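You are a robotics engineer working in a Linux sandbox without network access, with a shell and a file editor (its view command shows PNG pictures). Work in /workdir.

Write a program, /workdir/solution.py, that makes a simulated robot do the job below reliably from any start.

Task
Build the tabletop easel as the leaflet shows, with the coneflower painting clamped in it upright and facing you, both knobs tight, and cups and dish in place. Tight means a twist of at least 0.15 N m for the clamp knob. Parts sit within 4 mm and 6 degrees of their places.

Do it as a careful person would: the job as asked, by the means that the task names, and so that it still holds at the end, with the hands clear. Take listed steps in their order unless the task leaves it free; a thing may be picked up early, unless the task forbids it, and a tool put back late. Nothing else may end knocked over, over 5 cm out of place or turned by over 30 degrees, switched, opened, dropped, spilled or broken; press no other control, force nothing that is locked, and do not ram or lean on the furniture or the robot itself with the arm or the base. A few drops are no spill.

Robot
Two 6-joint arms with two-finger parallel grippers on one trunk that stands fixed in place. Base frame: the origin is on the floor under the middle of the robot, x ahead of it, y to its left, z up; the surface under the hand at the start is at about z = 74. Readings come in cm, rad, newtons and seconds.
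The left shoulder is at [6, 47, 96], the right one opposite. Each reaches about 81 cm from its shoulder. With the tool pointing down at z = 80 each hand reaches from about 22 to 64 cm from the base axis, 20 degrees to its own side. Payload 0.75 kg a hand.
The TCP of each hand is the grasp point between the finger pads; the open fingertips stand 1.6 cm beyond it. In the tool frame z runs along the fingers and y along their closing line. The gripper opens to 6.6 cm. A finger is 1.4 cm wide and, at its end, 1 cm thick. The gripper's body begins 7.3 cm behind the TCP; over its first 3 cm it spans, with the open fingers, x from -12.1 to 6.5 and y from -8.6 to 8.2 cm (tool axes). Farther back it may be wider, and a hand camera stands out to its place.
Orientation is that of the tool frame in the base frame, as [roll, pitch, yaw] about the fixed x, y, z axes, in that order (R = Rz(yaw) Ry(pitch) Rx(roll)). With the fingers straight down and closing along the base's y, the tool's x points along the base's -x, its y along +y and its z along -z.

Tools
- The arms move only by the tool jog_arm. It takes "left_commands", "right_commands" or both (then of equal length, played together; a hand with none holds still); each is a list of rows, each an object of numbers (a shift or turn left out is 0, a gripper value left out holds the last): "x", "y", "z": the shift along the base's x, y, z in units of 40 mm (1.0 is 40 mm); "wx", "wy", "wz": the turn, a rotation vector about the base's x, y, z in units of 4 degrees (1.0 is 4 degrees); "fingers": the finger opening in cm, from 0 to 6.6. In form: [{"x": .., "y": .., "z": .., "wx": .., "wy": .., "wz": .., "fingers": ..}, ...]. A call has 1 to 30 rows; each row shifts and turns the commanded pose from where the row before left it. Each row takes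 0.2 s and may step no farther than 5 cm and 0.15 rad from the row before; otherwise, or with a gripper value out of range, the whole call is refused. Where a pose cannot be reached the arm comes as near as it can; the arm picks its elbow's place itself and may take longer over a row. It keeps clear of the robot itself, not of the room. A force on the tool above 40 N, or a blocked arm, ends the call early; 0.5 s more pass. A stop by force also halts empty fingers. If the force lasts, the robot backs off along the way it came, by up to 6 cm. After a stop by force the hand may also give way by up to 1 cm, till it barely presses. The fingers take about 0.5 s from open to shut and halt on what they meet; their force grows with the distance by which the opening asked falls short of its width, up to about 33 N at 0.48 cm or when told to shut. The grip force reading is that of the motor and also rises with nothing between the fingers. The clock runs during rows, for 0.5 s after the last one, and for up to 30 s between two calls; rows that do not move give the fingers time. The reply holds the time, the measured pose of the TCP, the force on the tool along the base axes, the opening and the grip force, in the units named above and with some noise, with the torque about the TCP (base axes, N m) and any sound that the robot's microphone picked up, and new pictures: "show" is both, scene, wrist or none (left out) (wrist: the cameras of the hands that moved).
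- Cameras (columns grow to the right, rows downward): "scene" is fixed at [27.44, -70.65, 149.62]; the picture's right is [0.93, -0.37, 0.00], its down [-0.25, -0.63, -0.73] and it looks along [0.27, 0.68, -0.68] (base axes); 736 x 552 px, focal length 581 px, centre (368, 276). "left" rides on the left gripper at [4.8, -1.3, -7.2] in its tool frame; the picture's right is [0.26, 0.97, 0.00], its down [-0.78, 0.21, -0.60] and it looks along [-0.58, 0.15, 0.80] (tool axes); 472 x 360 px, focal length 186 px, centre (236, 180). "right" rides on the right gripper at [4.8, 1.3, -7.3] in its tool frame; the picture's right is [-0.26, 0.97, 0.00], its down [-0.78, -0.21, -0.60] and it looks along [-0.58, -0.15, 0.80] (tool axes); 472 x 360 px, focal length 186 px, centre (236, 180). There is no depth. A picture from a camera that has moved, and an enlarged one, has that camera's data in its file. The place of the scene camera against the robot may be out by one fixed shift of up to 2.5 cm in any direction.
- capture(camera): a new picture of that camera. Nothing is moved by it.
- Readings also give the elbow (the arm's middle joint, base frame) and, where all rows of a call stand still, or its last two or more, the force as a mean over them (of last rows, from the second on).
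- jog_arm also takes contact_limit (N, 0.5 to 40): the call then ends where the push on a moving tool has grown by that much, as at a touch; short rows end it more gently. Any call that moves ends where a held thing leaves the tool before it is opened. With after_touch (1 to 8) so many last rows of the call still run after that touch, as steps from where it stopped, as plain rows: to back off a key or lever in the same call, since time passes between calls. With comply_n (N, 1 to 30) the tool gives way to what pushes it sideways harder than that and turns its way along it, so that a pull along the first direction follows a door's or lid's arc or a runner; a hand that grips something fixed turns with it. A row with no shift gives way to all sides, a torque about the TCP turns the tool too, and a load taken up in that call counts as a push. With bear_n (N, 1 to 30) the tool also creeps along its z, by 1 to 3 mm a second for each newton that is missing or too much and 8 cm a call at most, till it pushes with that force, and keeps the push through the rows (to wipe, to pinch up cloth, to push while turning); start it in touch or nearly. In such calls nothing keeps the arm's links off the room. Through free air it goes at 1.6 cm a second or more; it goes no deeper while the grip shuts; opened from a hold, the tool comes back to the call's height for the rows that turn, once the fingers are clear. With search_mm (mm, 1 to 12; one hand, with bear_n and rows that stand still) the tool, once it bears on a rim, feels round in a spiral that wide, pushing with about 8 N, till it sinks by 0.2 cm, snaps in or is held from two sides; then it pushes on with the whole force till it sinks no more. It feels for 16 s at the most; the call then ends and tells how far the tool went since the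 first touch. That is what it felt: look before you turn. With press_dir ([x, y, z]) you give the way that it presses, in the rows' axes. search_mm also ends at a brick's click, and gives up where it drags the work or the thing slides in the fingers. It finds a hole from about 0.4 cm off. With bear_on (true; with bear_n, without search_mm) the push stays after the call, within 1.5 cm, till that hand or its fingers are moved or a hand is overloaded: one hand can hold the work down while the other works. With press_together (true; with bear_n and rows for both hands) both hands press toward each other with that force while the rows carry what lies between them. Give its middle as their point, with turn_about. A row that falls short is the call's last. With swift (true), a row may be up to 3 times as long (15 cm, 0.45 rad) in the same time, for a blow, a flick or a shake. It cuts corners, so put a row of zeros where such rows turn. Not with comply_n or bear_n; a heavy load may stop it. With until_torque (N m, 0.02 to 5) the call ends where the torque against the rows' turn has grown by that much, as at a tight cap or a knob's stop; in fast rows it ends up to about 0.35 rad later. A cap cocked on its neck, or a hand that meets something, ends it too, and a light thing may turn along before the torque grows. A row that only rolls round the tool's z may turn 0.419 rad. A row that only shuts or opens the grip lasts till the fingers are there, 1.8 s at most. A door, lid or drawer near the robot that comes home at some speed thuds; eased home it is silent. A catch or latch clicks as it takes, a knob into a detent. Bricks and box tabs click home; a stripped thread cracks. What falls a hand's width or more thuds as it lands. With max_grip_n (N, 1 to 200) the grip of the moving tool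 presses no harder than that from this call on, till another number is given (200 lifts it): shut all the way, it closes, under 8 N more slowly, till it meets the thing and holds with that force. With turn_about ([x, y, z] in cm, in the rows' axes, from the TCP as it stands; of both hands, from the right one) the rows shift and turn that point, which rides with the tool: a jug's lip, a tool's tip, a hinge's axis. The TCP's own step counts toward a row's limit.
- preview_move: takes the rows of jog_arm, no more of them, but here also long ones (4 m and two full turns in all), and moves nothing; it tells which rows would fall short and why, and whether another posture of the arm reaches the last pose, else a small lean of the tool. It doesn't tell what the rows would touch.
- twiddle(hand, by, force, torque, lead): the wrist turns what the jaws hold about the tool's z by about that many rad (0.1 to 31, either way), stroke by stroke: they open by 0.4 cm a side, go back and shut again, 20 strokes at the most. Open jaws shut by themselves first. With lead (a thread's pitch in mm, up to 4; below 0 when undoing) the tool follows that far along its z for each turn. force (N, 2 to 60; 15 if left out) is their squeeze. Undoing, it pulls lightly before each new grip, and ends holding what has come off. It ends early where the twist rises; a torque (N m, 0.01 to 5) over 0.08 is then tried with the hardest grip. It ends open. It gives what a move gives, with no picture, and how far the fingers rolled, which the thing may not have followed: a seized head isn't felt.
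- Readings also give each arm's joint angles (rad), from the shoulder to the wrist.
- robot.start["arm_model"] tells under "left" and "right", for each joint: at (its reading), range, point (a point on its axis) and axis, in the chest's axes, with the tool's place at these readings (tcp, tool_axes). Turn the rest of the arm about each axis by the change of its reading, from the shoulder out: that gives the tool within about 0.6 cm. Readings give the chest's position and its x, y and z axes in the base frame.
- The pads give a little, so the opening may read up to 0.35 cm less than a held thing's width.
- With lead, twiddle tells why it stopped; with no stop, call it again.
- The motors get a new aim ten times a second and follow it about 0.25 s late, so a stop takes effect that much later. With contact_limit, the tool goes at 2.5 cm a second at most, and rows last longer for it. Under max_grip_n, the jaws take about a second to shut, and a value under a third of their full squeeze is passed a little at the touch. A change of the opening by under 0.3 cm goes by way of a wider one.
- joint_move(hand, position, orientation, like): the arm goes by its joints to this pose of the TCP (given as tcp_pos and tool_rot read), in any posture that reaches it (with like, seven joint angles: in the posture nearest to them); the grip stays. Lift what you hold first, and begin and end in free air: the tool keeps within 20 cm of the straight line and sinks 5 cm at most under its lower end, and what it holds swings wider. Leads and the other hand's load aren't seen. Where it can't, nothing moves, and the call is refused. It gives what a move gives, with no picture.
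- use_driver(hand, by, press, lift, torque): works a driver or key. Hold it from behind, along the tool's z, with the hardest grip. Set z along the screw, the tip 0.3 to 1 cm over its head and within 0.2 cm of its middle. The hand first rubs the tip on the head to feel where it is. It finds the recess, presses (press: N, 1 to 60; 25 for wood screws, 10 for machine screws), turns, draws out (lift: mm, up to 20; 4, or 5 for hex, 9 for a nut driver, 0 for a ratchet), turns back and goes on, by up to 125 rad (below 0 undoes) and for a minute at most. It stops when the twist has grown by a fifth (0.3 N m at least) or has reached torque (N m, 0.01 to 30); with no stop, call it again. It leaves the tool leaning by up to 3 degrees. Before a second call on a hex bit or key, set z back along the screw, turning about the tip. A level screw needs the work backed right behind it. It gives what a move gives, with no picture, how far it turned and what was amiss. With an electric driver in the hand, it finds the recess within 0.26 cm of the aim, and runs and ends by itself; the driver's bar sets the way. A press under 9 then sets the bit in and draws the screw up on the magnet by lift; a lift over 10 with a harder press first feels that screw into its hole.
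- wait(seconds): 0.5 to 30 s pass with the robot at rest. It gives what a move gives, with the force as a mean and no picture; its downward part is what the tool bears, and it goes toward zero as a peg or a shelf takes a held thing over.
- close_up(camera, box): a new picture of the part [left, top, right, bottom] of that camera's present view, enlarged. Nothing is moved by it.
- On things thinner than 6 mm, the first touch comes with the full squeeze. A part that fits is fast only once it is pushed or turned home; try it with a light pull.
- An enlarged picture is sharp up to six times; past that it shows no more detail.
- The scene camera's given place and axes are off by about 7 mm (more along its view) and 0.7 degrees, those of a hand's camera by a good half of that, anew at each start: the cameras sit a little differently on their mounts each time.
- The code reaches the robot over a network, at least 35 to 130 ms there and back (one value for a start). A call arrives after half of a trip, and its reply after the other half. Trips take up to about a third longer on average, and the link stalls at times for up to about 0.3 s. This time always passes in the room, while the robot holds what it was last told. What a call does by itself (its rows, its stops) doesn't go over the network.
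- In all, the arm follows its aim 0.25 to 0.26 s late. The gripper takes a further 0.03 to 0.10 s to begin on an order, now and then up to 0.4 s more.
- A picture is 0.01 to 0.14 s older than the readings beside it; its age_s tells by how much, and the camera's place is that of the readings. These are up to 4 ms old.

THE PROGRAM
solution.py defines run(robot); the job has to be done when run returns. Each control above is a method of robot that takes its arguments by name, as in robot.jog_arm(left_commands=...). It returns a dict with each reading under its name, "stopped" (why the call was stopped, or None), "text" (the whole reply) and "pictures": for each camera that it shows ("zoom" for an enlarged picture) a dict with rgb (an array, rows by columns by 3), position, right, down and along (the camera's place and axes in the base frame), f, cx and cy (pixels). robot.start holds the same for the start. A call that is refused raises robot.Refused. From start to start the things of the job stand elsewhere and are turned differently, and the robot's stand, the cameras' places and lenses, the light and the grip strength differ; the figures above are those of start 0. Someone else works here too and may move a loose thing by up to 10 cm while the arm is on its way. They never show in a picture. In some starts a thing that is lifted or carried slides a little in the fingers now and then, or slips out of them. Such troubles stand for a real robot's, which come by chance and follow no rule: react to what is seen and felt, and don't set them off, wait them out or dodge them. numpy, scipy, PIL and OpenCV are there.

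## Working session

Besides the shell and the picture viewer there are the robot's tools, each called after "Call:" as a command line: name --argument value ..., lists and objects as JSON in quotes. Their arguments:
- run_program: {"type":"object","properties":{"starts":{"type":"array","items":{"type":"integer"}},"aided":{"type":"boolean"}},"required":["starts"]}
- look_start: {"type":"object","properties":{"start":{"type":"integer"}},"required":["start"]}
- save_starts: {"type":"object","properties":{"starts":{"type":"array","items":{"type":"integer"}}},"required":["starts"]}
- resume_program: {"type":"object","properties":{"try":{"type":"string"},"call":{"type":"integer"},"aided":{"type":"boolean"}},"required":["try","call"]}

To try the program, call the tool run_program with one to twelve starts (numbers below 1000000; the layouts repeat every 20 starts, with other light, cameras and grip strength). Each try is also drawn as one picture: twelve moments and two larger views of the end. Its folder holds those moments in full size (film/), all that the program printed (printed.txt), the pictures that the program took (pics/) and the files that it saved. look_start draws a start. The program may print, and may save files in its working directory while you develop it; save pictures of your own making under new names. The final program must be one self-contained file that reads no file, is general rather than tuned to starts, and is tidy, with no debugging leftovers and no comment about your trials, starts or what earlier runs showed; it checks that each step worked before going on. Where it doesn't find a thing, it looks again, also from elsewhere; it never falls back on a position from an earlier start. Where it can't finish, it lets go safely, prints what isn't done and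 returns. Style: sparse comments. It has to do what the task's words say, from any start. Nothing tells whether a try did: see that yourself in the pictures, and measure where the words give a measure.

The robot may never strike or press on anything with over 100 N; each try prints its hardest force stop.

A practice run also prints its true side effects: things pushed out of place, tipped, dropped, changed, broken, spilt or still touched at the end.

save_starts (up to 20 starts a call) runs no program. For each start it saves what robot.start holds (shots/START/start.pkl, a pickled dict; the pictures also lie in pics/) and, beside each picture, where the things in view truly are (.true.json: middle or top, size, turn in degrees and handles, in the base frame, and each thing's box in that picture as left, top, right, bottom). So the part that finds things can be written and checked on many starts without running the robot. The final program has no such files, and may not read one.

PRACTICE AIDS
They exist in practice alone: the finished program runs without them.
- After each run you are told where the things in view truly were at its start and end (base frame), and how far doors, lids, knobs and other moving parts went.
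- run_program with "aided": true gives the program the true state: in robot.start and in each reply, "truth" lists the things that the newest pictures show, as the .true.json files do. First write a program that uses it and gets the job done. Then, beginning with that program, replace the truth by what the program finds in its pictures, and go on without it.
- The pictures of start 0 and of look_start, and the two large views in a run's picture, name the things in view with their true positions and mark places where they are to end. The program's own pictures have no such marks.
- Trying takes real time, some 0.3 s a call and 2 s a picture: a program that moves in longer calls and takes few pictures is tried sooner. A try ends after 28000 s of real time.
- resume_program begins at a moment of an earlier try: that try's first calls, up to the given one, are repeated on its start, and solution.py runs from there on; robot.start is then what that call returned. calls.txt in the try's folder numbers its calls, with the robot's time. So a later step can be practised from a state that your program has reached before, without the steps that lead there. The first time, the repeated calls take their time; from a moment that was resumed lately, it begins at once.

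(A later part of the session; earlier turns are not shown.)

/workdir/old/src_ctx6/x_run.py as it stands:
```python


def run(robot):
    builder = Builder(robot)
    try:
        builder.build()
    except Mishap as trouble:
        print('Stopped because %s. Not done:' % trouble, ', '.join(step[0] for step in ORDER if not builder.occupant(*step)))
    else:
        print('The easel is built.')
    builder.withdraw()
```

```bash
cd /workdir; cat src/h_build.py src/x_run.py
```

```text
# ---------------------------------------------------------------- the easel

def corners_first(x, y, lean, inward, last):
    """Tracks on which a foot dips one of its corners into the socket, finds both walls and straightens up."""
    steps = ((-inward, 0.2, 1), (-inward, -0.3, 1), (0.15, -0.4, 1), (0.2, -0.45, 0.65), (0.2, -0.5, 0.3), (0.15, -0.6, 0.05), (0, -last, 0))
    return np.array([[pose(across * way + down * Z) @ turn(np.cross(Z, way), share * lean, way * (x, y, 0))
                      for across, down, share in steps] for way in box(SIDES, SIDES, (0,))])


LEDGE_Z, RAIL_TOP = PEG_HOLE + 0.7, SHOULDER + 1.2
PITCH, SNUG, HOME = 0.1, 0.17, 0.27
TIGHT, PATIENCE = 0.16, 9000
HEIGHTS = {'ledge': LEDGE_Z, 'clamp': LEDGE_Z + 12.6, 'rail': SHOULDER}
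ORDER = (('upright', 1), ('upright', -1), ('peg', 1), ('peg', -1), ('ledge', 0), ('painting', 0), ('clamp', 0), ('rail', 0),
         ('knob', 1), ('knob', -1), ('dish', 0), ('cup', 1), ('cup', -1))
EASEL = Shape([box((-9.7, 9.7), (-10.5, 10.5), (0, 6)), apply(FRAME, bar((-2, 1.6), (0, RAIL_TOP + 1.6))),
               apply(FRAME, bar((-3.7, 0), (6, 9.5)))], step=None)


class Builder(Hands):
    def __init__(self, robot):
        super().__init__(robot)
        self.outline, self.setbacks = Body('easel', EASEL, parent=self.base), 0

    def placed(self, *names):
        return [p for p in self.parts if p.name in names and p.placed]

    def occupant(self, name, side):
        return next((p for p in self.placed(name) if p.side == side), None)

    def post(self, side):
        """The frame of an upright, or of where it is to stand."""
        upright = self.occupant('upright', side)
        return upright.T if upright else self.outline.T @ FRAME @ shift(y=side * SPAN)

    def easel(self):
        left, right = self.post(1), self.post(-1)
        return pose((left + right)[:3, 3] / 2, facing((left + right)[:3, 2], apply(left, Z * SHAFT) - apply(right, Z * SHAFT)))

    def place(self, name, side):
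        base, posts, slots = self.base, self.placed('upright'), [(0, s * SPAN, 0) for s in SIDES]
        ledge, rail = self.occupant('ledge', 0), self.occupant('rail', 0)
        if name == 'upright':
            return Place(lambda: self.outline.T @ FRAME @ shift(y=side * SPAN), SOCKET, [base], entries=corners_first(0.69, 0.99, 20, 0.2, 1.2))
        if name == 'peg':
            return Place(lambda: self.post(side) @ shift(-0.69, 0, PEG_HOLE) @ turn(Y, -90), 2, posts + [base], [(0, 0, -2)])
        if name in HEIGHTS:
            top, above = (STUD, 1.5) if name == 'rail' else (SHOULDER, 3.1)
            return Place(lambda: self.easel() @ shift(z=HEIGHTS[name]), top - HEIGHTS[name], posts, slots, above=above)
        if name == 'painting':
            return Place(lambda: pose(apply(ledge.T if ledge else self.easel() @ shift(z=LEDGE_Z), (-1.05, 0, 1.6)),
                                      (self.easel() @ turn(Y, -5))[:3, :3]), 0.68, self.placed('ledge') + posts, slots, above=1.5)
        if name == 'knob':
            def seat():
                return apply(inv(self.post(side)) @ rail.T, (0, 0, 1.2))[2] if rail else RAIL_TOP
            return Thread(lambda: self.post(side) @ shift(z=seat()), STUD - RAIL_TOP, posts + self.placed('rail'))
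        entries = corners_first(2.1, 3.2, 12, 0.3, 0.9) if name == 'dish' else shift(z=np.array([(0.25, -0.8)]))
        return Recess(lambda: self.outline.T @ shift(-6.365, 7.21 * side, PLATE - 0.7), 0.7, [base], entries=entries)

    def choose(self, name, place):
        """The part to use for a place: the one in hand, the one on its way in, or the nearest."""
        for attempt in range(3):
            if attempt:
                self.hunt()
            parts = [p for p in self.parts if p.name == name and not p.placed]
            if parts:
                return min(parts, key=lambda p: (not p.held, not self.engaged(p, place), abs(p.centre[1] - place.pose()[1, 3])))
        raise Stuck('no %s was found' % name)

    def site_base(self):
        """Turns the base on the board till it faces the robot; once it bears parts, only if it is far off."""
        if self.base.placed and not self.gauge_easel():
            self.base.placed = False
            self.take_stock()
        for _ in range(6):
            if not self.base.found:
                self.hunt()
                continue
            goal, slack = self.board.T @ shift(-5.65, 0, 0), 3 if self.placed('upright') else 1
            degrees = heading(inv(goal) @ self.base.T)
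            self.base.placed = self.base.level = abs(degrees) < 4 * slack and apart(goal, self.base.T)[0] < 2 + slack
            if self.base.placed:
                return
            log('SITE',*apart(goal,self.base.T)) #DEV
            self.empty_hands()
            turns = goal @ shift(y=-0.7 * (abs(degrees) > 15)) @ turn(Z, np.linspace(degrees, 0, 2 + int(abs(degrees) / 15)))
            poses = np.concatenate([[self.base.T], turns, [goal]])
            for count in range(len(poses), 2, -2):
                arm = self.seize(self.base, poses[:count], all_holds('base'))
                if arm:
                    break
            else:
                self.base.placed = self.base.level = abs(degrees) < 25
                if self.base.placed:
                    return
                break
            self.carry(arm, shift(z=0.15) @ poses[1:count], 1)
            arm.target = None
            arm.settle(poses[count - 1] @ inv(self.base.local), 0.2, tries=2)
            self.let_go(arm)
            self.unsettle(self.base, 0.5)
            self.identify(arm, self.base)
            self.take_stock()
        raise Mishap('the base cannot be made to face the robot')

    def free(self, part):
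        """Sees to it that the part can be picked up."""
        for attempt in range(16):
            if self.ease(part) < np.inf and attempt > 1:
                self.take_stock()
            if not part.found:
                raise Mishap('the %s has gone' % part.name)
            if self.ease(part) < np.inf:
                return
            if not attempt:
                self.inspect(part)
                continue
            for other in self.parts:
                if other not in (part, self.base) and not other.placed and norm(other.centre - part.centre) < 22:
                    other.found = False
                    helps = self.ease(part) < np.inf
                    other.found = True
                    if helps and other.name != 'painting' and self.ease(other) < np.inf:
                        log('IN THE WAY',other.name) #DEV
                        self.fetch(other, self.place(other.name, 1), aside=True)
                        break
            else:
                self.shove(part)

    def make_room(self):
        """Sets aside the parts that the easel would stand on or put out of reach."""
        self.site_base()
        for part in sorted(self.parts, key=lambda p: not p.held):
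            if not part.placed and part.name not in ('upright', 'painting'):
                self.free(part)
                if (part.held or self.ease(part, more=[self.outline]) > self.ease(part) + 2
                        or self.room_of(part, part.T, [self.outline]) < 0):
                    log('ASIDE',part.name) #DEV
                    self.fetch(part, self.place(part.name, 1), aside=True)

    def touches(self, arm, points, way, scatter, bodies):
        """Poses in which the shut fingertips stand at one of the points, pointing about that way; their costs and joint angles."""
        ways = unit(RANDOM.normal(size=(900, 3)) * scatter + way)
        R = rot(ways * RANDOM.uniform(-np.pi, np.pi, (900, 1))) @ swing(Z, ways)
        lead = (box((-0.7, 0.7), (-1, 1), (0,)) @ R.swapaxes(1, 2) @ way).max(1)
        T = pose(RANDOM.choice(points, 900) - 1.6 * ways - np.outer(lead, way), R)
        cost, q = arm.reach(T[:, None] @ shift(z=np.array((-6, -3, 0))), 0, bodies, 0.1)
        return T, cost + 0.4 * (1 - ways @ way) / scatter ** 2, np.nan_to_num(q)

    def hold_down(self, arm, others):
        """Presses the base onto the board with the shut fingertips, from where they keep clear of the other bodies."""
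        points = apply(self.base.T, box((-6.365,), (-7.21, 0, 7.21), (PLATE + 0.4,)))
        T, cost, q = self.touches(arm, points, -Z, 0.45, self.scenery(None) + others)
        cost += 8 / np.maximum(arm.room(q[:, -1], 0, others), 0.1)
        if cost.min() == np.inf:
            raise Mishap('there is no way to hold the easel down')
        T = T[cost.argmin()]
        self.travel(arm, q[cost.argmin(), 0], 0)
        arm.slide(T)
        arm.settle(T, 0.25, tries=2)
        arm.slide(shift(z=-1.9) @ T, 0.7, pressing=True)
        log('   holding down',arm.name,T[:3,2],arm.T[2,3]-T[2,3],arm.force) #DEV

    def poke(self, peg, place):
        """Pushes a peg home with the shut fingertips."""
        way, before, out = -place.pose()[:3, 2], place.pose(), self.short(peg, place)
        points = apply(place.pose(out + 1.5 + 0.5), box((-0.4, -0.55, -0.7), (0,), (0,)))
        T, cost, q, arm = min([(*self.touches(arm, points, way, 0.2, self.scenery(peg)), arm) for arm in self.arms],
                              key=lambda option: option[1].min())
        if cost.min() == np.inf:
            raise Mishap('the peg cannot be pushed in')
        self.park(arm.other)
        self.travel(arm, q[cost.argmin(), 0], 3)
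        self.sight(peg, place)
        T = place.pose() @ inv(before) @ T[cost.argmin()]
        arm.slide(T @ shift(z=-2), fingers=0)
        arm.slide(T)
        arm.settle(T, 0.15, PAD, tries=3)
        arm.slide(pose(way * (out + 1)) @ T, 0.5, pressing=True)
        log('   POKE',arm.name,'out %.2f'%out,'went %.2f'%((arm.T-T)[:3,3]@way),between(T[:3,2],way),arm.force) #DEV
        arm.draw_back()

    def trace(self, part, place, views):
        """Finds how far along its way into the place a part is; False if it isn't there."""
        before, results = self.belief.save(), []
        for out in np.arange(0, place.depth + 0.1, 0.4 + place.depth / 12):
            part.local, part.parent, part.found, part.level = inv(self.base.T) @ place.pose(out), self.base, True, False
            self.belief.forget(part, spread((0.07, 0.07, 0.25), 2.5))
            self.fit(views, place.sight + [part], 0.3)
            match = matches(views, part, self.blockers())
            log('    trace',part.name,'%.2f'%out,len(match),'%.2f'%(np.sum(match)/(len(match)+1e-9)),'%.2f'%self.short(part,place)) #DEV
            if len(match) > 20 and match.mean() > 0.52 and self.engaged(part, place):
                results.append((np.sum(match - 0.45), self.belief.save()))
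            self.belief.restore(before)
        if results:
            self.belief.restore(max(results, key=first)[1])
        return bool(results)

    def review(self, part, place):
        """Looks from close by at a place in the easel; True if the part is in it or on its way in."""
        points = np.vstack([apply(place.pose(out), part.shape.corners) for out in (0, place.depth)])
        arms = sorted(self.arms, key=lambda arm: (arm.held is not None, -arm.side * apply(inv(self.base.T), points)[:, 1].mean()))
        for arm in arms:
            if not arm.held:
                self.park(arm.other)
                head = points[(points - points.mean(0)) @ place.pose()[:3, 2] >= 0]
                way = unit(points.mean(0) - arm.shoulder.T[:3, 3])
                self.travel(arm, self.vantage(arm, head, 15 + part.shape.radius + place.depth / 2, way, 45), OPEN)
                self.gauge_easel()
                if self.trace(part, place, self.views([arm], points + RANDOM.normal(size=points.shape) * 0.3)):
                    log('   REVIEW',part.name,offset(inv(place.pose())@part.T)*(1,1,1,57,57,57)) #DEV
                    return True
        return False

    def secure(self, peg, place):
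        """Sees to it that a peg is all the way in; False if it can't be made out."""
        for _ in range(4):
            if not self.review(peg, place):
                return False
            if self.short(peg, place) < SNUG:
                break
            self.poke(peg, place)
        return self.short(peg, place) < HOME

    def screw_on(self, arm, knob, place):
        self.line_up(arm, knob, place, shift(z=0.25))
        self.carry(arm, place.pose(place.depth - 0.5))
        self.carry(arm, place.pose(place.depth - 0.5) @ turn(Z, np.arange(-10, -61, -10)), 1.5)
        self.sight(knob, place)
        log('   on stud',offset(inv(place.pose())@knob.T),arm.force) #DEV
        if not self.engaged(knob, place):
            raise Mishap('the knob is not on its stud')

    def stroking(self, knob, place):
        """The arm, joint angles and track in the knob's frame with which the knob is best turned from the side."""
        holds, out = all_holds('knob'), self.short(knob, place)
        holds = holds.only((holds.width > 2) & (holds.G[:, 0, 2, 2] < -0.4))
        options = [(*self.steering(knob, place.pose(out) @ turn(Z, np.linspace(0, -d, 2 + d // 20)), holds), d)
                   for d in (150, 120, 90, 60, 45)]
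        cost, arm, G, width, q, degrees = min(options, key=lambda option: option[0] + 400 / option[-1])
        if cost == np.inf:
            raise Mishap('the knob cannot be turned')
        log('   strokes',arm.name,degrees,G[:3,2]) #DEV
        self.park(arm.other)
        self.travel(arm, q, width + WIDER)
        return arm, turn(Z, np.linspace(0, -degrees, 13)) @ G, degrees / 360

    def stroke(self, arm, track, knob, gripping):
        """Turns the hand along the track and back; returns the twist that it felt at the far end."""
        gap = arm.gap
        arm.slide(track[0])
        arm.settle(track[0], 0.18, PAD, tries=2)
        if gripping:
            arm.grip(0)
        arm.slide(pose(-0.2 * knob.T[:3, 2]) @ track[1:], 3, pressing=True)
        twist, arm.target = arm.twist(knob.T), None
        log('   STROKE',gripping,offset(inv(track[-1])@arm.T)[:3],arm.force,'raw %.2f'%(arm.torque@knob.T[:3,2]),'gap %.2f'%arm.gap,'twist %.2f'%twist) #DEV
        if gripping:
            arm.grip(gap)
        arm.slide(track[::-1] @ shift(z=-1), 3.5)
        return twist

    def turn_down(self, knob, place):
        """Turns the knob by a few turns at most, the other hand holding the easel down; True once it is tight."""
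        arm, track, share = self.stroking(knob, place)
        swept = arm.line(place.pose(self.short(knob, place)) @ track)[::8]
        self.hold_down(arm.other, [body for q in swept for body in arm.bodies_at(q)])
        idle, hard, heights = None, 0, []
        while hard < 3 and len(heights) < (6 if heights and heights[-1] < 0.16 else 3):
            for body in [knob, self.base] + self.placed('upright', 'rail'):
                self.unsettle(body, 0.08)
            self.sight(knob, place)
            heights.append(self.short(knob, place))
            log('   HEIGHT %.3f'%heights[-1],'easel',(inv(self.board.T)@self.base.T)[:2,3],'%.1f'%heading(self.base.T),[(t['yaw'],t['centre'][2]) for t in self.robot.truth or () if t['name']=='clamp knob' and norm(t['centre']-knob.centre)<6]) #DEV
            T = pose(knob.T[:3, 3] - PITCH / 2 * knob.T[:3, 2], place.pose()[:3, :3]) @ track
            if idle is None and heights[-1] < 0.2:
                idle = max(self.stroke(arm, T, knob, False) for _ in range(2))
            for _ in range(int(np.ceil(1 / share))):
                if hard < 3:
                    twist = self.stroke(arm, T, knob, True)
                    hard += idle is not None and twist > idle + TIGHT
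        arm.draw_back()
        arm.other.draw_back(5, shift(z=1.5))
        return hard >= 3

    def tighten(self, knob, place):
        """Screws the knob tight, pushing the pegs back in whenever the rocking has made them creep."""
        for _ in range(4):
            tight = self.turn_down(knob, place)
            for peg in self.placed('peg'):
                self.secure(peg, self.place('peg', peg.side))
            self.site_base()
            if tight:
                return
        raise Mishap('the knob does not get tight')

    def insert(self, part, place):
        """Fetches a part and puts it in its place, or a knob on its stud."""
        self.free(part)
        arm = self.fetch(part, place)
        self.bring(arm, part, place)
        self.check_hold(arm)
        self.watch(arm.other, place)
        self.sight(part, place)
        (self.screw_on if part.name == 'knob' else self.put_in)(arm, part, place)
        return arm

    def fit_part(self, name, side):
        self.site_base()
        place = self.place(name, side)
        part, arm = self.choose(name, place), None
        log('STEP',name,side) #DEV
        try:
            if part.held or not self.engaged(part, place):
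                arm = self.insert(part, place)
            elif name not in ('knob', 'peg') and self.short(part, place) > HOME:
                self.square(part, place.pose())
                arm = self.seize(part, place.pose(np.linspace(self.short(part, place), place.last, 5)), all_holds(name))
                if arm and place.last:
                    self.carry(arm, place.pose(place.depth + 0.7))
                    self.put_in(arm, part, place)
            if arm and type(place) is Place:
                self.press_home(arm, part, place)
                self.carry(arm, place.pose(-0.1))
        except Mishap:
            if part.held and self.engaged(part, place, 1):
                arm = self.holder(part)
                arm.draw_back(0, pose(place.pose()[:3, 2] * (place.depth + 1.5 - self.short(part, place))))
            raise
        if arm:
            self.release(arm, part, place)
        if name == 'knob' and self.engaged(part, place):
            self.tighten(part, place)
        if name == 'peg' and self.short(part, place) > SNUG:
            self.secure(part, place)
        if not self.home(part, place):
            raise Mishap('the %s is not home' % name)
        self.belief.attach(part, self.base)
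        part.placed, part.side = True, side
        checkpoint('in_%s%d'%(part.name,self.kit.index(part))) #DEV

    def check_easel(self):
        """Looks at the parts that were put in. Those that are no longer home count as not placed if they can be
        put in anew; the names of the others are returned."""
        parts, doubtful = [self.occupant(*step) for step in ORDER if self.occupant(*step)], []
        if not parts or not self.base.placed:
            return doubtful
        points = np.vstack([p.corners for p in parts])
        for arm in self.arms:
            way = unit(points.mean(0) - arm.shoulder.T[:3, 3] * (1, 0.4, 1))
            self.travel(arm, self.vantage(arm, points, 26, way), OPEN)
        self.gauge_easel()
        for part in parts:
            views, place = self.views(self.arms, part.corners), self.place(part.name, part.side)
            self.unsettle(part, 0.1)
            self.fit(views, place.sight + [part], 0.55)
            log('   CHECK',part.name,'%.2f'%self.borne_out(views,part),offset(inv(place.pose())@part.T)*(1,1,1,57,57,57)) #DEV
            if self.belied(views, part, 0.45) or not self.home(part, place):
                doubtful.append(part)
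        amiss = []
        for part in doubtful:
            place = self.place(part.name, part.side)
            if not ((self.secure if part.name == 'peg' else self.review)(part, place) and self.home(part, place)):
                part.placed = part.name not in ('dish', 'cup', parts[-1].name)
                amiss += [part.name] * part.placed
        return amiss

    def home(self, part, place):
        return self.engaged(part, place) and self.short(part, place) < HOME

    def empty_hands(self):
        for arm in self.arms:
            if arm.held:
                self.fetch(arm.held, self.place(arm.held.name, 1), aside=True)

    def recover(self):
        """Finds out how things stand after a mishap."""
        for arm in self.arms:
            arm.target = None
            if arm.held is self.base:
                self.let_go(arm)
            if arm.held:
                arm.grip(0)
                if arm.gap < 0.6 * (arm.width - 0.1) - 0.05:
                    self.belief.attach(arm.held, self.base)
                    arm.held.found, arm.held = False, None
            if not arm.held:
                arm.grip(arm.gap + 1)
        lost = []
        for part in self.kit:
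            if part.parent is self.base and not part.placed:
                places = [self.place(*step) for step in self.steps_left() if step[0] == part.name and self.base.placed]
                if not (places and norm(part.centre - places[0].pose()[:3, 3]) < 25 and self.review(part, places[0])):
                    self.belief.attach(part, None)
                    part.local, part.found = shift(z=min(BOARD_Z + 3 - part.centre[2], 0)) @ part.T, False
                    lost.append(part)
        self.take_stock(lost)

    def steps_left(self):
        return [step for step in ORDER if not self.occupant(*step)]

    def persist(self, action, *arguments):
        """Does something, and after a mishap finds out how things stand and tries again."""
        for attempt in range(10):
            try:
                if attempt:
                    self.recover()
                return action(*arguments)
            except (Mishap, self.robot.Refused) as trouble:
                log('MISHAP',str(trouble)[:200]) #DEV
                reason = str(trouble)
            if self.arms[0].time > PATIENCE:
                break
            self.setbacks += 1
        raise Stuck(reason)

    def next_step(self):
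        if self.setbacks % 3 == 2:
            self.empty_hands()
            self.check_easel()
            self.setbacks += 1
            self.recover()
        self.fit_part(*self.steps_left()[0])
        self.setbacks = 0

    def build(self):
        """Takes the steps in their order; returns the names of the parts that don't look right in the end."""
        self.persist(self.get_bearings)
        checkpoint('seen') #DEV
        with contextlib.suppress(Stuck):
            self.persist(self.make_room)
        for _ in range(4):
            self.setbacks = 0
            while self.steps_left():
                self.persist(self.next_step)
            self.persist(self.site_base)
            amiss = self.persist(self.check_easel)
            if not self.steps_left():
                return amiss
            self.persist(self.recover)
        raise Stuck('parts keep coming out of their places')

    def withdraw(self):
        """Sets down what is still held and takes the hands clear."""
        for action in (self.empty_hands, *[functools.partial(self.park, arm) for arm in self.arms]):
            try:
                action()
            except (Mishap, self.robot.Refused) as trouble:
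                print('While taking the hands clear:', trouble)


def run(robot):
    builder = Builder(robot)
    try:
        amiss = builder.build()
    except Stuck as trouble:
        print('Stopped because %s. Not done:' % trouble, ', '.join(step[0] for step in builder.steps_left()) or 'the last check')
    else:
        print('All parts were put in, but these do not look right: ' + ', '.join(amiss) if amiss else 'The easel is built.')
    builder.withdraw()
```

```bash
cd /workdir; cat src/f_bench.py; cat devtail.py exp4.py exp7.py t20.py t21.py
```

```text
# ---------------------------------------------------------------- the bench and looking at it

class Part(Body):
    def __init__(self, name):
        super().__init__(name, SHAPES[name])
        self.found = self.placed = self.level = False
        self.side = 0

    @property
    def held(self):
        return isinstance(self.parent, Hand)

    @property
    def corners(self):
        return apply(self.T, self.shape.corners)


class Bench:
    def __init__(self, robot):
        self.robot, self.belief = robot, Belief()
        self.trunk = Body('trunk', TRUNK)
        self.arms = [Arm(robot, self.belief, side, self.trunk) for side in SIDES]
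        for arm, other in zip(self.arms, self.arms[::-1]):
            arm.pair, arm.other = self.arms, other
        self.camera = Body('scene camera', local=stated_pose(robot.start['pictures']['scene']), parent=self.trunk)
        self.belief.forget(self.trunk, spread((2.5, 2.5, 0.5), (0.2, 0.2, 1.2)))
        self.belief.forget(self.camera, spread(1.5, 0.8))
        self.board = Body('board', SHAPES['board'], shift(47, 0, BOARD_Z))
        self.rests = Body('rests', SHAPES['rests'], parent=self.board)
        self.leaflet = Body('leaflet', SHAPES['leaflet'], shift(23, 35, TABLE_Z - BOARD_Z) @ turn(Y, 27), self.board)
        self.table, room = Body('table', TABLE, parent=self.board), Body('room', ROOM, parent=self.board)
        self.fixed = [self.board, self.rests, self.leaflet, self.table, room, self.trunk]
        self.kit = [Part(name) for name in KIT]
        self.base = self.kit[0]
        for body in [self.leaflet] + self.kit:
            self.belief.forget(body, spread(0, 0))

    @property
    def parts(self):
        return [p for p in self.kit if p.found]

    def blockers(self):
        return self.fixed[:3] + self.parts

    def obstacles(self, arm, without=()):
        return self.fixed + arm.other.bodies + [p for p in self.parts if p is not arm.held and p not in without]

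    def travel(self, arm, q, fingers=None):
        for _ in range(4):
            arm.follow(arm.route(q, self.obstacles(arm)), fingers=None if arm.held else fingers)
            if np.abs(arm.q - q).max() < 0.08:
                return
        raise Mishap('the %s arm did not get to its place' % arm.name)

    def park(self, arm):
        """Draws the arm back to where it is least in the scene camera's way."""
        if arm.home is None:
            homes = np.array([(yaw * arm.side, *fold) for yaw in (0, 0.3, 0.7, 1.2, 1.6)
                              for fold in ((-1.0, 2.15, 0, 1.3, 0), (-1.1, 2.5, 0, 0.5, 0), (-0.6, 0.9, 0, 0.6, 0))])
            points = apply(self.board.T, box(np.arange(-20, 25, 4), np.arange(-46, 50, 4), (1, 20)))
            covered = [hidden(self.camera.T[:3, 3], points, arm.bodies_at(q)).mean() for q in homes]
            cost = covered + 0.0003 * np.arange(len(homes)) + (arm.room(homes, OPEN, self.fixed) < 2.9)
            arm.home = homes[np.argmin(cost)]
        if norm(arm.q - arm.home) > 0.2:
            self.travel(arm, arm.home)

    def screens(self, arm=None):
        return arm.fingers + arm.other.bodies if arm else self.arms[0].bodies + self.arms[1].bodies + [self.trunk]

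    def pixels(self, arm, points):
        """Where the points lie in the whole picture of a hand's camera or the scene's, as shares of its size."""
        whole, camera = self.robot.start['pictures'][arm.name if arm else 'scene'], arm.camera if arm else self.camera
        local = apply(inv(camera.T), points)
        return whole['f'] * local[:, :2] / np.maximum(local[:, 2:], 0.1) / whole['rgb'].shape[1::-1] + 0.5

    def shows(self, arm, points, without=()):
        """The share of the points that a hand's camera or the scene's can see."""
        eye = (arm.camera if arm else self.camera).T[:3, 3]
        covered = hidden(eye, points, self.screens(arm) + [b for b in self.blockers() if b not in without])
        return np.mean(~covered & np.all(np.abs(self.pixels(arm, points) - 0.5) < 0.48, 1))

    def snap(self, arm=None, points=None, most=5.5):
        """A view from a hand's camera or else the scene's, enlarged round the points if there are any."""
        if points is None:
            return self.crop(arm)
        uv = np.clip(self.pixels(arm, points), 0, 1)
        return self.crop(arm, (uv.min(0) + uv.max(0)) / 2, max(np.ptp(uv, axis=0).max() * 1.15, 1 / most))

    def crop(self, arm, middle=None, share=1.0):
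        name = arm.name if arm else 'scene'
        if share < 0.85:
            corner, size = np.clip(middle - share / 2, 0, 1 - share), self.robot.start['pictures'][name]['rgb'].shape[1::-1]
            reply = self.robot.close_up(camera=name, box=[int(v) for v in np.r_[corner * size, (corner + share) * size]])
        else:
            reply = self.robot.capture(camera=name)
        return View(reply['pictures']['zoom' if share < 0.85 else name], arm.camera if arm else self.camera, self.screens(arm))

    def tiles(self):
        """Enlarged scene views that cover the table."""
        uv = self.pixels(None, apply(self.board.T, box(np.arange(-20, 29, 4), np.arange(-48, 53, 4), (-1, 3))))
        uv, views = uv[np.all((uv > 0) & (uv < 1), 1)], []
        middles = box(*[np.linspace(0.2, 0.8, 13)] * 2, (0,))[:, :2]
        while len(uv):
            inside = np.abs(uv - middles[:, None]).max(2) < 0.2001
            best = np.argmax(inside.sum(1) * inside[:, np.argmax(norm(uv - uv.mean(0), axis=1))])
            views.append(self.crop(None, middles[best], 0.43))
            uv = uv[~inside[best]]
        return views

    def fit(self, views, bodies, least=0.45):
        return fit(self.belief, views, bodies, self.blockers(), least)[0] >= least

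    def borne_out(self, views, part):
        """How well the views bear out the part's pose."""
        match = matches(views, part, self.blockers())
        return match.mean() if len(match) > 20 else 0.0

    def belied(self, views, part, least):
        """Whether the views should show much of the part, and don't."""
        match = matches(views, part, self.blockers())
        return len(match) > max(20, 0.45 * len(matches(views, part, []))) and match.mean() < least

    def orient(self, view, without=()):
        """Places a view's camera by all that lies still in it."""
        return self.fit([view], [self.board, self.rests] + [p for p in self.parts if p not in without and not p.held], 0.35)

    def unsettle(self, part, cm):
        """Allows for the part having stirred by about that much."""
        half, middle = np.ptp(part.shape.corners, axis=0) / 2, part.T @ pose(part.shape.centre)
        if part.held:
            self.belief.loosen(part, spread((cm, 0.1 * cm, cm), (3 * cm, 12 * cm, 2 * cm)), part.parent.T @ pose(PAD))
        elif part.level:
            self.belief.loosen(part, spread((cm, cm, 0.003), (0.01, 0.01, cm / part.shape.radius / DEG)), pose(part.centre))
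        else:
            self.belief.loosen(part, spread(0.7 * cm, cm / np.sqrt(half @ half - half ** 2) / DEG), middle)

    def vantage(self, arm, points, distance, way=-Z, leeway_degrees=35):
        """Joint angles from which a hand's camera sees the points from about that distance along that way."""
        points = np.reshape(points, (-1, 3))
        sights = unit(unit(way) + RANDOM.normal(size=(700, 3)) * leeway_degrees * DEG / 2)
        ranges = distance * RANDOM.uniform(0.85, 1.25, 700)
        R = rot(sights * RANDOM.uniform(-np.pi, np.pi, (700, 1))) @ swing(unit((0, -0.3, 1)), sights)
        cameras = pose(points.mean(0) - sights * ranges[:, None], R)
        bodies = self.obstacles(arm)
        cost, q = arm.reach((cameras @ inv(arm.camera.local))[:, None], OPEN, bodies, 2.0)
        cost += 0.25 * norm((q[:, 0] - arm.q) * PACE, axis=1) + (between(sights, way) / leeway_degrees) ** 2
        best = [i for i in np.argsort(np.nan_to_num(cost, nan=np.inf))[:25] if np.isfinite(cost[i])]
        if not best:
            raise Mishap('the %s hand has no place to look from' % arm.name)
        return q[min(best, key=lambda i: cost[i] + 4 * hidden(cameras[i, :3, 3], points, bodies).mean()), 0]

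    def find_board(self):
        view = self.snap()
        outlines = [Outline(view, body, [self.board], 8) for body in (self.board, self.rests)]
        shifts = box(np.arange(-14, 14.1, 0.7), np.arange(-20, 20.1, 0.7), (0,))
        score = sum(weight * view.edge_score(view.project(apply(o.body.T, o.body.shape.P[o.index]) + shifts[:, None]),
                                             o.normal, 2).mean(1) for o, weight in zip(outlines, (1, 0.3)))
        self.board.local = pose(shifts[np.argmax(score)]) @ self.board.local
        if not self.orient(view):
            raise Mishap('the board was not found')
        self.belief.loosen(self.leaflet, spread((3, 4, 0.05), (0.1, 0.7, 4)), pose(self.leaflet.T[:3, 3]))
        found = any(self.fit([view], [self.leaflet], 0.55) for _ in range(4))
        self.leaflet.local = shift(-1.5 if found else -4) @ self.leaflet.local
        self.belief.forget(self.leaflet, spread(0, 0))

    def ground(self):
        return Ground([self.board, self.rests, self.table] + [p for p in self.parts if p is self.base and p.placed])

    def adopt(self, part, poses, views):
        """Fits the part from each of these poses, then turned over and laid level, and keeps what is borne out best."""
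        before, results = self.belief.save(), [(0, 0, None, 0, None)]

        def weigh(T, favour, level=False):
            part.local, part.parent, part.found, part.level = T, None, True, level
            self.belief.forget(part, spread(0.04, 0.3))
            self.unsettle(part, 0.25)
            self.fit(views, [part], 0.3)
            match = matches(views, part, self.blockers())
            log('   ',part.name,'%.2f'%favour,len(match),'%.2f %.0f'%(np.sum(match)/(len(match)+1e-9),np.sum(match-.45)),part.T[2,:3].round(2),part.centre.round(1)) #DEV
            if len(match) > 12:
                results.append((favour * np.sum(match - 0.45), match.mean(), part.T, favour, self.belief.save()))
            self.belief.restore(before)

        for T, favour in poses:
            weigh(T, favour)
        _, share, T, favour, _ = max(results, key=first)
        for flip in FLIPS.get(part.name, ()) if share > 0.45 else ():
            weigh(T @ flip, favour * (0.8 if (T @ flip)[2, :3] @ UPS[part.name][0] < -0.5 else 1))
        for _, share, T, favour, _ in sorted(results, key=first)[-2:]:
            level = self.ground().level(part.name, T) if share > 0.45 else None
            if level is not None:
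                weigh(level, 1.25 * favour, True)
        _, share, _, _, best = max(results, key=first)
        if share > 0.58:
            self.belief.restore(best)
        return share > 0.58

    def seek(self, parts, views, last=None):
        """Looks for these parts in the views: everywhere, or round the pose in which one was last known."""
        search = Search(views, self.board, self.leaflet, self.ground(), [p for p in self.parts if p is not self.base or not p.placed])
        for part in parts:
            for _ in range(2):
                poses, scores = search.candidates(part.name, None if last is None else apply(last, part.shape.centre), 14)
                likely = [(T, s) for T, s in zip(poses, scores) if s > max(0.65 * scores[0], 0.12)]
                if self.adopt(part, likely + ([] if last is None else [(last, max(scores[0], 0.12))]), views):
                    search.known.append(part)
                    sight = unit(part.centre - views[0].camera.T[:3, 3])
                    self.belief.loosen(part, spread((0, 0, 0.05 if part.level else 0.35), 0), pose(part.centre, swing(Z, sight)))
                    break

    def survey(self):
        """Checks that the loose parts lie where they were thought to, and finds those that don't."""
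        for arm in self.arms:
            self.park(arm)
        views = self.tiles()
        for view in views:
            self.orient(view)
        for part in self.parts:
            if part.parent is None and not part.placed:
                self.unsettle(part, 0.1)
                self.fit(views, [part], 0.55)
                part.found = not self.belied(views, part, 0.55)
        self.seek([p for p in self.kit if not p.found], views)

    def hunt(self):
        """Looks for the missing parts again, from new places."""
        self.survey()
        for arm in self.arms:
            for place in RANDOM.permutation(box((-10, 2, 15), (3, 24, 44), (0,)))[:, :2]:
                if len(self.parts) < len(self.kit) and not arm.held:
                    with contextlib.suppress(Mishap):
                        self.scan(arm, [place], 26)
            self.park(arm)

    def scan(self, arm, places, distance=34):
        """Looks at these places on the board with a hand's camera, for the parts that are still missing too."""
        for x, y in places:
            self.travel(arm, self.vantage(arm, apply(self.board.T, (x, y * arm.side, 0)), distance), OPEN)
            view = self.snap(arm)
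            if self.orient(view) and len(self.parts) < len(self.kit):
                self.seek([p for p in self.kit if not p.found], [view])

    def gauge_camera(self, arm):
        """Finds how the hand's camera sits, from the fingers at two openings."""
        for gap in (2.0, OPEN):
            arm.grip(gap)
            arm.send([{}])
            view = self.snap(arm)
            view.screens = arm.tips
            fit(self.belief, [view], arm.tips, [])

    def get_bearings(self):
        for arm in self.arms:
            self.park(arm)
        self.find_board()
        for arm in self.arms:
            arm.home = None
        self.survey()
        for arm in self.arms:
            self.gauge_camera(arm)
            self.scan(arm, ((-8, 8), (14, 10), (12, 32), (-8, 30)))
            self.park(arm)
        if len(self.parts) < len(self.kit):
            self.hunt()


# ======== dev tail
import pickle as _pk, time as _time, glob as _glob, os as _os
_LOG=sys.stdout if globals().get('OFFLINE') else open('log.txt','w',buffering=1); _CALLS=[0,0.0]; _BENCH=[None]; _PIC={}
_MOV=sys.stdout if globals().get('OFFLINE') else open('moves.txt','w',buffering=1)
np.set_printoptions(precision=2,suppress=True,linewidth=200)
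LIMIT_=3600; WALL_=6000; MISH_=8; _T0=_time.time(); _MISH=[0]
class _Cap(BaseException): pass
def log(*a): _MISH[0]+=a[0]=='MISHAP'; print('%d %.0f|'%tuple(_CALLS),*a,file=_LOG)
def _state(b):
    allb=list(b.belief.slots)+[b.board]
    def ref(x): return None if x is None else allb.index(x)
    return dict(P=b.belief.P.copy(),
        bodies=[dict(name=x.name,local=x.local,parent=ref(x.parent),q=getattr(x,'q',None),trim=getattr(x,'trim',None),extra={k:v for k,v in vars(x).items() if isinstance(v,(int,float,str,bool,np.floating,np.bool_,np.integer)) and k!='name'}) for x in allb],
        arms=[dict(aim=a.aim,home=a.home,gap=a.gap,held=ref(a.held),extra={k:v for k,v in vars(a).items() if k in('width','target','closing')}) for a in b.arms],call=_CALLS[0],
        extra={k:v for k,v in vars(b).items() if k in('done','stage')})
def _load(b,s):
    allb=list(b.belief.slots)+[b.board]
    for x,d in zip(allb,s['bodies']):
        x.local=d['local']; x.parent=None if d['parent'] is None else allb[d['parent']]; vars(x).update(d['extra'])
        if d['q'] is not None: x.q=d['q']; x.trim=d['trim']; x.move(np.zeros(12))
    if s['P'] is not None: b.belief.P=s['P'].copy()
    vars(b).update(s.get('extra',{}))
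    for a,d in zip(b.arms,s['arms']):
        a.aim=d['aim']; a.home=d['home']; a.held=None if d['held'] is None else allb[d['held']]; vars(a).update(d['extra'])
        T=a.root@joint_frames(a.q)[6]; a.read({a.name+'_tcp_pos':T[:3,3],a.name+'_tool_rot':Rotation.from_matrix(T[:3,:3]).as_euler('xyz'),a.name+'_joint angles':np.insert(a.q*a.signs,2,0),a.name+'_finger_gap':d['gap'],a.name+'_force':[0,0,0],a.name+'_wrist_torque':[0,0,0],'time_s':0})
    return allb
TN={'easel base':'base','easel upright':'upright','easel ledge':'ledge','stop peg':'peg','water cup':'cup','coneflower painting':'painting','top clamp':'clamp','head rail':'rail','porcelain dish':'dish','clamp knob':'knob'}
def versus(b,truth):
    tb=[t for t in truth if t['name']=='easel board']
    if not tb: return
    W=b.board.T@inv(shift(*tb[0]['centre'][:2],BOARD_Z)@turn(Z,tb[0]['yaw']+90))
    for p in b.kit:
        c=[(norm(apply(W,t['centre'])-p.centre),t) for t in truth if TN.get(t['name'])==p.name]
        if not p.found: log('VS',p.name,'MISSING')
        elif c: e,t=min(c,key=first); log('VS %-8s'%p.name,'err',p.centre-apply(W,t['centre']),'up',p.T[2,:3],'tilt',t['tilt'],'yaw %.0f %.0f'%(heading(p.T),t['yaw']+90),'BAD' if e>.35 else '')
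def checkpoint(tag):
    _pk.dump(dict(_state(_BENCH[0]),pictures=_BENCH[0].robot.start['pictures']),open('ck_%s.pkl'%tag,'wb')); log('CHECKPOINT',tag,'cpu %.0f'%_time.process_time())
class _Robot:
    def __init__(s,r): s.r=r; s.start=r.start; s.Refused=r.Refused; s.truth=r.start.get('truth'); s.n=0; _os.makedirs('d',exist_ok=True)
    def __getattr__(s,name):
        def call(**k):
            if _CALLS[1]>LIMIT_ or _time.time()-_T0>WALL_ or _MISH[0]>MISH_: raise _Cap()
            o=getattr(s.r,name)(**k); _CALLS[0]+=1; _CALLS[1]=o.get('time_s',_CALLS[1]); s.last=o
            if 'left_joint angles' in o and _BENCH[0]:
                print(_CALLS[0],name,*[(a.name[0],(np.delete(o[a.name+'_joint angles'],2)*a.signs).round(2).tolist(),a.aim.round(2).tolist(),o[a.name+'_force'],o[a.name+'_finger_gap']) for a in _BENCH[0].arms if a.name+'_commands' in k],o['text'][:300].split('time_s')[0].replace('\n',' '),file=_MOV)
            if o.get('truth'): s.truth=o['truth']
            if o.get('stopped'): log('STOP',o['stopped'][:200])
            t=o.get('text','')
            for w in ('sound','thud','click','crack'):
                if w in t: log('SOUND',[l for l in t.split('\n') if w in l][0][:150]); break
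            for cam,p in (o.get('pictures') or {}).items():
                n=_CALLS[0]; p['call']=n; cv2.imwrite('d/%d.png'%n,np.asarray(p['rgb'])[...,::-1],[cv2.IMWRITE_PNG_COMPRESSION,1])
                st=_state(_BENCH[0]); st['P']=st['P']
                _pk.dump(dict(meta={a:b for a,b in p.items() if a!='rgb'},cam=k.get('camera',cam),state=st,truth=o.get('truth')),open('d/%d.pkl'%n,'wb'))
            return o
        return call
_vi=View.__init__
def _vinit(s,p,*a,**k): _vi(s,p,*a,**k); s.call=p.get('call',0)
View.__init__=_vinit
_fit=fit
def fit(belief,views,bodies,blockers,least=0.45):
    T0=[b.T for b in bodies]; t=_time.process_time(); r=_fit(belief,views,bodies,blockers,least); b=bodies[-1]
    log('  fit',[v.call for v in views],'+'.join(x.name for x in bodies) if len(bodies)<4 else 'many','%.2f n%d'%r,'moved %.2f %.1f'%apart(T0[-1],b.T),'' if r[0]>=least else 'REJECT','%.2fs'%(_time.process_time()-t))
    if _BENCH[0] is not None and views and not globals().get('OFFLINE'):
        st=_state(_BENCH[0]); st['P']=None
        for v in views: _pk.dump(st,open('d/%d.after'%v.call,'wb'))
    return r
_bi=Bench.__init__
def _binit(s,r): _BENCH[0]=s; _bi(s,r)
Bench.__init__=_binit

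def resumed(robot,ck,cls):
    s=_pk.load(open('/workdir/runs/'+ck+'.pkl','rb')); now=robot.start
    robot=_Robot(robot); st=_pk.load(open('/workdir/shots/%d/start.pkl'%(int(ck.split('start')[1].split('/')[0])%20),'rb'))
    robot.start=dict(st,pictures=s.get('pictures',st['pictures'])); b=cls(robot); _load(b,s); _CALLS[0]=s['call']
    if 'left_tcp_pos' in now:
        for a in b.arms: a.read(now)
    return b
def guarded(f):
    import traceback
    try: f()
    except _Cap: log('CAPPED'); print('CAPPED')
    except Exception: log(traceback.format_exc()); print('EXC',traceback.format_exc()[-300:])
_run=run
def run(robot):
    global ORDER
    n=int(_os.getcwd().split('start')[-1])
    if n in STEPS_: ORDER=STEPS_[n]; Builder.make_room=lambda s:s.site_base()
    guarded(lambda:_run(_Robot(robot)))
def job(robot):
    n=int(_os.getcwd().split('start')[-1]); SKIM[0]=int(n<20)
    b=Builder(robot); b.persist(b.get_bearings); checkpoint('seen'); p=b.kit[3]; pl=b.place('painting',0)
    co=b.close_on; at=[None]
    def close_on(arm,*a): co(arm,*a); at[0]=arm.T
    b.close_on=close_on
    for k,steep in enumerate((42,50,33,42,42)):
        STEEP[0]=steep
        try:
            log('TRIAL',steep,'at',apply(inv(b.board.T),p.centre),'up',p.T[2,:3])
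            if not p.found: b.hunt()
            b.free(p)
            while not p.held:
                arm,G,w,q,then=b.plan(p,pl); log('   hold',arm.name,apply(G,PAD),'z',G[:3,2],'under',scoop(p.T,G[None],b.ground())[1])
                b.pick(arm,p,G,w,q)
            log('RESULT',steep,'overlap %.2f'%overlap(p),'gap',arm.gap)
            if k>=3 or _CALLS[1]>420:
                b.deepen(arm,p); arm=b.fetch(p,pl); log('FETCHED %.2f'%overlap(p)); return
            arm.slide(shift(z=0.8)@at[0],1); b.belief.attach(p,None); arm.held=None; arm.grip(2); arm.grip(SCOOP_GAP); arm.draw_back(5)
            p.found=False; p.local=shift(z=1)@p.T; b.take_stock([p])
        except Mishap as e:
            log('MISHAP',e); b.recover()
def run(robot): guarded(lambda:job(_Robot(robot)))
exec(open("off.py").read())
def ck(run,tag='seen',cls=None):
    s=pickle.load(open(f'runs/{run}/ck_{tag}.pkl','rb')); b=(cls or Builder)(Fake(int(run.split('start')[1])%20)); _load(b,s); return b
_log=log
def log(*a): pass
def why(b,p,pl):
    h=all_holds(p.name)
    return ' '.join('%s pick %d goal %d'%(a.name,np.isfinite(b.approaches(a,p,h)[0].min(1)).sum(),np.isfinite(b.deliveries(a,p,h,pl)[0].min(1)).sum()) for a in b.arms)
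def virtual(b):
    def pick(arm,p,G,w,q): arm.held=p; arm.width=w; p.parent=arm.hand; p.local=inv(G); print(arm.name[0],end='')
    def down(arm,p,s): arm.held=None; p.parent=None; p.local=s.T; print('_'+p.name[:3],end=' ')
    def over(arm,p,G,w,*a): arm.held=None; print('>',end=''); pick(arm.other,p,G,w,0)
    def shove(p):
        o=min(b.pushes(p),key=first,default=[np.inf])
        if o[0]==np.inf: raise Mishap('no push for '+p.name)
        print('[push %s %.0f %s]'%(p.name,o[0],(o[-1]-p.T)[:2,3].round(0)),end=''); p.local=o[-1]
    b.pick,b.set_down,b.hand_over,b.shove,b.inspect=pick,down,over,shove,lambda p:0; b.gauge_easel=lambda:True; b.deepen=lambda a,p:0
def play(b):
    t=time.time(); virtual(b); b.base.local=b.board.T@shift(-5.65,0,0); b.base.placed=True
    try: b.make_room()
    except Mishap as e: print('\n  FAIL room',e)
    for name,side in ORDER:
        pl=b.place(name,side); p=b.choose(name,pl); print(' ',name[:3],end=':')
        try: b.free(p); b.fetch(p,pl)
        except Mishap as e: print('\n  FAIL',name,side,p.centre.round(1),'up',p.T[2,:3].round(2),why(b,p,pl),e)
        p.parent=None; p.local=pl.pose(); p.placed=True; b.arms[0].held=b.arms[1].held=None
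    print(' %.0fs'%(time.time()-t))
if __name__=='__main__':
    for run in sys.argv[1:]:
        b=ck(run); print('==',run,b.board.T[:2,3],[p.name for p in b.kit if not p.found]); play(b)
# random painting poses -> virtual push planning
exec(open("t20.py").read().split("if __name__")[0])
def drop(b,xy,yaw):
    g=b.ground(); pat=PATTERNS['painting']; c=apply(b.board.T,(*xy,0)); R0=turn(Z,yaw)[:3,:3]@swing(-X,Z); best=np.zeros(3)
    for s in (.1,.05,.02,.008,.003):
        t=best+RANDOM.normal(size=(150,3))*(s,s,0); t[0]=best
        T,w=g.rest(pat,np.tile(c,(150,1)),rot(t)@R0); i=np.argmin(apply(T,pat.shape.centre)[:,2]); best=t[i]
    return T[i]
def trial(b,p,T):
    p.local=T; pl=b.place('painting',0); t=time.time(); b.arms[0].held=b.arms[1].held=None; p.parent=None
    def shove(p):
        o=min(b.pushes(p),key=first,default=[np.inf])
        if o[0]==np.inf: raise Mishap('no push')
        print('[%.0f %s]'%(o[0],(o[-1]-p.T)[:2,3].round(0)),end=''); p.local=o[-1]
    b.shove=shove
    print((apply(inv(b.board.T),p.centre)).round(1),'tilt %.0f'%between(p.T[:3,0],-Z),end=' ')
    try: b.free(p); print('ease %.1f'%b.ease(p),end=' ')
    except Mishap as e: print('FAIL',e,end=' ')
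    print('%.0fs'%(time.time()-t),flush=True)
b=ck('022_start14'); virtual(b); p=b.kit[3]
for q in b.kit:
    if q is not p and q is not b.base: q.found=False
print(heading(p.T@turn(Y,-90)),heading(p.T@turn(Y,90)),p.T)
if sys.argv[1]=='known':
    for s,(bx,by),c,yaw in ((1,(49.8,-5.7),(10.9,29.1),-163),(8,(47,.3),(2.4,43.9),72),(14,(47,.3),(5.1,43.1),95),(17,(45,4.3),(-.7,42.8),-41),(18,(47,8.7),(4.7,45.9),-97),(19,(47,8.7),(2.3,46.8),3)):
        b.board.local=shift(bx,by,BOARD_Z); b.base.local=b.board.T@shift(-5.65,0,0); print(s,end=' '); trial(b,p,drop(b,c,yaw+float(sys.argv[2])))
def sketch(b,p,k):
    im=np.full((400,500,3),255,np.uint8); W=inv(b.board.T)
    f=lambda P:(np.c_[(62-apply(W,P)[:,1]),(20-apply(W,P)[:,0])]*10).astype(np.int32)
    for body,col in ((b.board,(150,200,230)),(b.rests,(40,90,140))):
        for s in body.shape.solids: cv2.fillConvexPoly(im,cv2.convexHull(f(apply(body.T,s.corners))),col)
    cv2.polylines(im,[cv2.convexHull(f(p.corners))],True,(0,0,255),1); cv2.putText(im,str(k),(5,20),0,.7,(0,0,0)); return im
if sys.argv[1]=='draw':
    ims=[]
    for s,(bx,by),c,yaw in ((8,(47,.3),(2.4,43.9),72),(17,(45,4.3),(-.7,42.8),-41),(19,(47,8.7),(2.3,46.8),3)):
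        b.board.local=shift(bx,by,BOARD_Z); p.local=drop(b,c,yaw+90); ims.append(sketch(b,p,s))
        print(s,[(round(o[0]),(o[-1]-p.T)[:2,3].round(0).tolist()) for o in b.pushes(p) if o[0]<99])
    cv2.imwrite('v/a.png',np.hstack(ims))
if sys.argv[1]=='random':
    rg=np.random.default_rng(int(sys.argv[2])); n=0; balls=p.shape.balls()
    while n<int(sys.argv[3]):
        b.board.local=shift(rg.uniform(44,51),rg.uniform(-8,9),BOARD_Z); b.base.local=b.board.T@shift(-5.65,0,0)
        c=(rg.uniform(-8,13),rg.uniform(26,49)); yaw=rg.uniform(-180,180); T=drop(b,c,yaw)
        if clearance(apply(T,balls[:,:3]),balls[:,3],[b.rests])<0.1: continue
        n+=1; print('%.0f %.0f yaw %.0f'%(*b.board.T[:2,3],yaw),end=' '); trial(b,p,T)
```

```bash
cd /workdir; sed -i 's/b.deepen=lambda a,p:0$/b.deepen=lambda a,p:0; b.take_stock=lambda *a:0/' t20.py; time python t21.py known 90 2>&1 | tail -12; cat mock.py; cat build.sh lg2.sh
```

```text
-175.11241014073593 -3.9485798899554365 [[ 0.    0.09 -1.   57.62]
 [-0.12 -0.99 -0.08 43.94]
 [-0.99  0.12  0.01 75.14]
 [ 0.    0.    0.    1.  ]]
1 [10.9 29.1  0.6] tilt 3 [10 [-1.  2.]][9 [-1.  2.]][8 [-1.  2.]][7 [-1.  2.]]ease 4.8 15s
8 [ 2.4 43.9  0. ] tilt 6 [34 [1. 2.]][33 [1. 2.]][32 [0. 1.]]FAIL no push 4s
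14 [ 5.1 43.1  0.1] tilt 7 [8 [ 0. -3.]][7 [ 0. -1.]]ease 5.1 6s
17 [-0.7 42.8  0.1] tilt 6 FAIL no push 1s
18 [ 4.7 45.9 -0.1] tilt 5 [9 [-0. -3.]][8 [-0. -3.]][7 [-0. -1.]]ease 5.1 8s
19 [ 2.3 46.8 -0.3] tilt 6 [7 [-0.  1.]]ease 4.7 2s
# kinematic smoke test: perfect tracking, stubbed vision
exec(open("t20.py").read().split("if __name__")[0])
log=_log
def checkpoint(*a): pass
class Mock:
    class Refused(Exception): pass
    truth=None
    def __init__(s,b):
        s.b=b; s.start=b.robot.start; s.t=0; s.want=0; s.fail=None
        s.cmd={a.name:joint_frames(a.aim)[6] for a in b.arms}; s.q={a.name:a.q.copy() for a in b.arms}; s.gap={a.name:a.gap for a in b.arms}; s.tw=0
    def jog_arm(s,**k):
        out={'stopped':None,'text':''}; _CALLS[0]+=1
        for a in s.b.arms:
            rows=k.get(a.name+'_commands')
            if rows:
                assert len(rows)<=30
                for r in rows:
                    assert np.all(np.isfinite(list(r.values())))
                    assert norm([r.get(c,0) for c in 'xyz'])*4<=5 and norm([r.get('w'+c,0) for c in 'xyz'])*4*DEG<=.15
                    s.t+=.2
                    if 'fingers' in r: s.gap[a.name]=r['fingers'] if r['fingers']>0 else (a.width-.1 if a.held else s.want)
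                s.t+=.6
                if any(len(r)>1 for r in rows):
                    q=a.aim-sag(a.aim); s.q[a.name]=s.q[a.name]+np.sign(q-s.q[a.name])*np.maximum(np.abs(q-s.q[a.name])-PLAY,0)
            q=s.q[a.name]; T=a.root@joint_frames(q)[6]
            out.update({a.name+'_tcp_pos':T[:3,3],a.name+'_tool_rot':Rotation.from_matrix(T[:3,:3]).as_euler('xyz'),a.name+'_joint angles':np.insert(q*a.signs,2,0),a.name+'_finger_gap':s.gap[a.name],a.name+'_force':[0,0,0],a.name+'_wrist_torque':[0,0,0]})
        out['time_s']=_CALLS[1]=s.t
        return out
class V:
    def __init__(s,c): s.camera=c; s.call=0
def fit(belief,views,bodies,blockers,least=0.45): return 0.9,100
def matches(views,body,blockers): return np.full(80,.9)
def mock(run,tag='seen'):
    b=ck(run,tag); m=Mock(b); b.robot=m
    for a in b.arms: a.robot=m
    b.crop=lambda arm,*a:V(arm.camera if arm else b.camera)
    def seek(parts,views,last=None):
        for p in parts: p.found=True
    b.seek=seek
    b.adopt=lambda p,poses,views:setattr(p,'found',True) or True
    co=b.close_on
    def close_on(arm,p,G,w):
        m.want=w-.1; co(arm,p,G,w); m.want=0
        if p.name=='painting' and arm.other.gap>1: p.local=shift(z=.3)@p.local
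    b.close_on=close_on
    st=b.stroke
    def stroke(arm,track,knob,gripping):
        m.want=2.6; t=st(arm,track,knob,gripping); m.want=0
        s=min(b.short(knob,b.place('knob',sd)) for sd in SIDES)
        if gripping and s>0: knob.local=knob.local@shift(z=-min(s+1e-3,.034))
        return .6 if gripping and s<=0 else .2
    b.stroke=stroke
    pk=b.poke
    def poke(peg,place): pk(peg,place); peg.local=inv(b.base.T)@place.pose()
    b.poke=poke
    b.get_bearings=lambda:None
    return b
if __name__=='__main__':
    for run in sys.argv[1:]:
        b=mock(run); t=time.time(); print(b.build()); 
        for peg in b.placed('peg'): b.poke(peg,b.place('peg',peg.side))
        for p in b.kit[1:]: print(p.name,b.review(p,b.place(p.name,p.side)))
        b.recover(); b.hunt(); b.withdraw(); print('cpu',time.time()-t,'sim',b.robot.t)
#!/bin/bash
# build.sh            -> final solution ; build.sh main.py [extra line] -> dev build
cd /workdir
if [ -z "$1" ]; then cat src/[a-x]_*.py | grep -v "#DEV" > solution.py; else
{ echo 'import os as _o; _o.environ["OMP_NUM_THREADS"]=_o.environ["OPENBLAS_NUM_THREADS"]="1"'; cat src/[a-x]_*.py devtail.py; echo "$2"; cat $1; } > solution.py; fi
python -m py_compile solution.py
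#!/bin/bash
# lg2.sh RUNDIR from to [pattern]: condensed log between call numbers
awk -v a=${2:-0} -v b=${3:-99999} '$1+0>=a && $1+0<=b' /workdir/runs/$1/log.txt | grep -v '|   fit .*[0-9] *[0-9.]*s$\|CHECKPOINT\||     [a-z]* [0-9]\|^  \|^Trace\|^$\|^During' | grep "${4:-.}" | sed 's/  */ /g; s/np.float64//g' | cut -c1-${W:-140}
real	0m39.358s
user	0m34.507s
sys	0m4.761s
```

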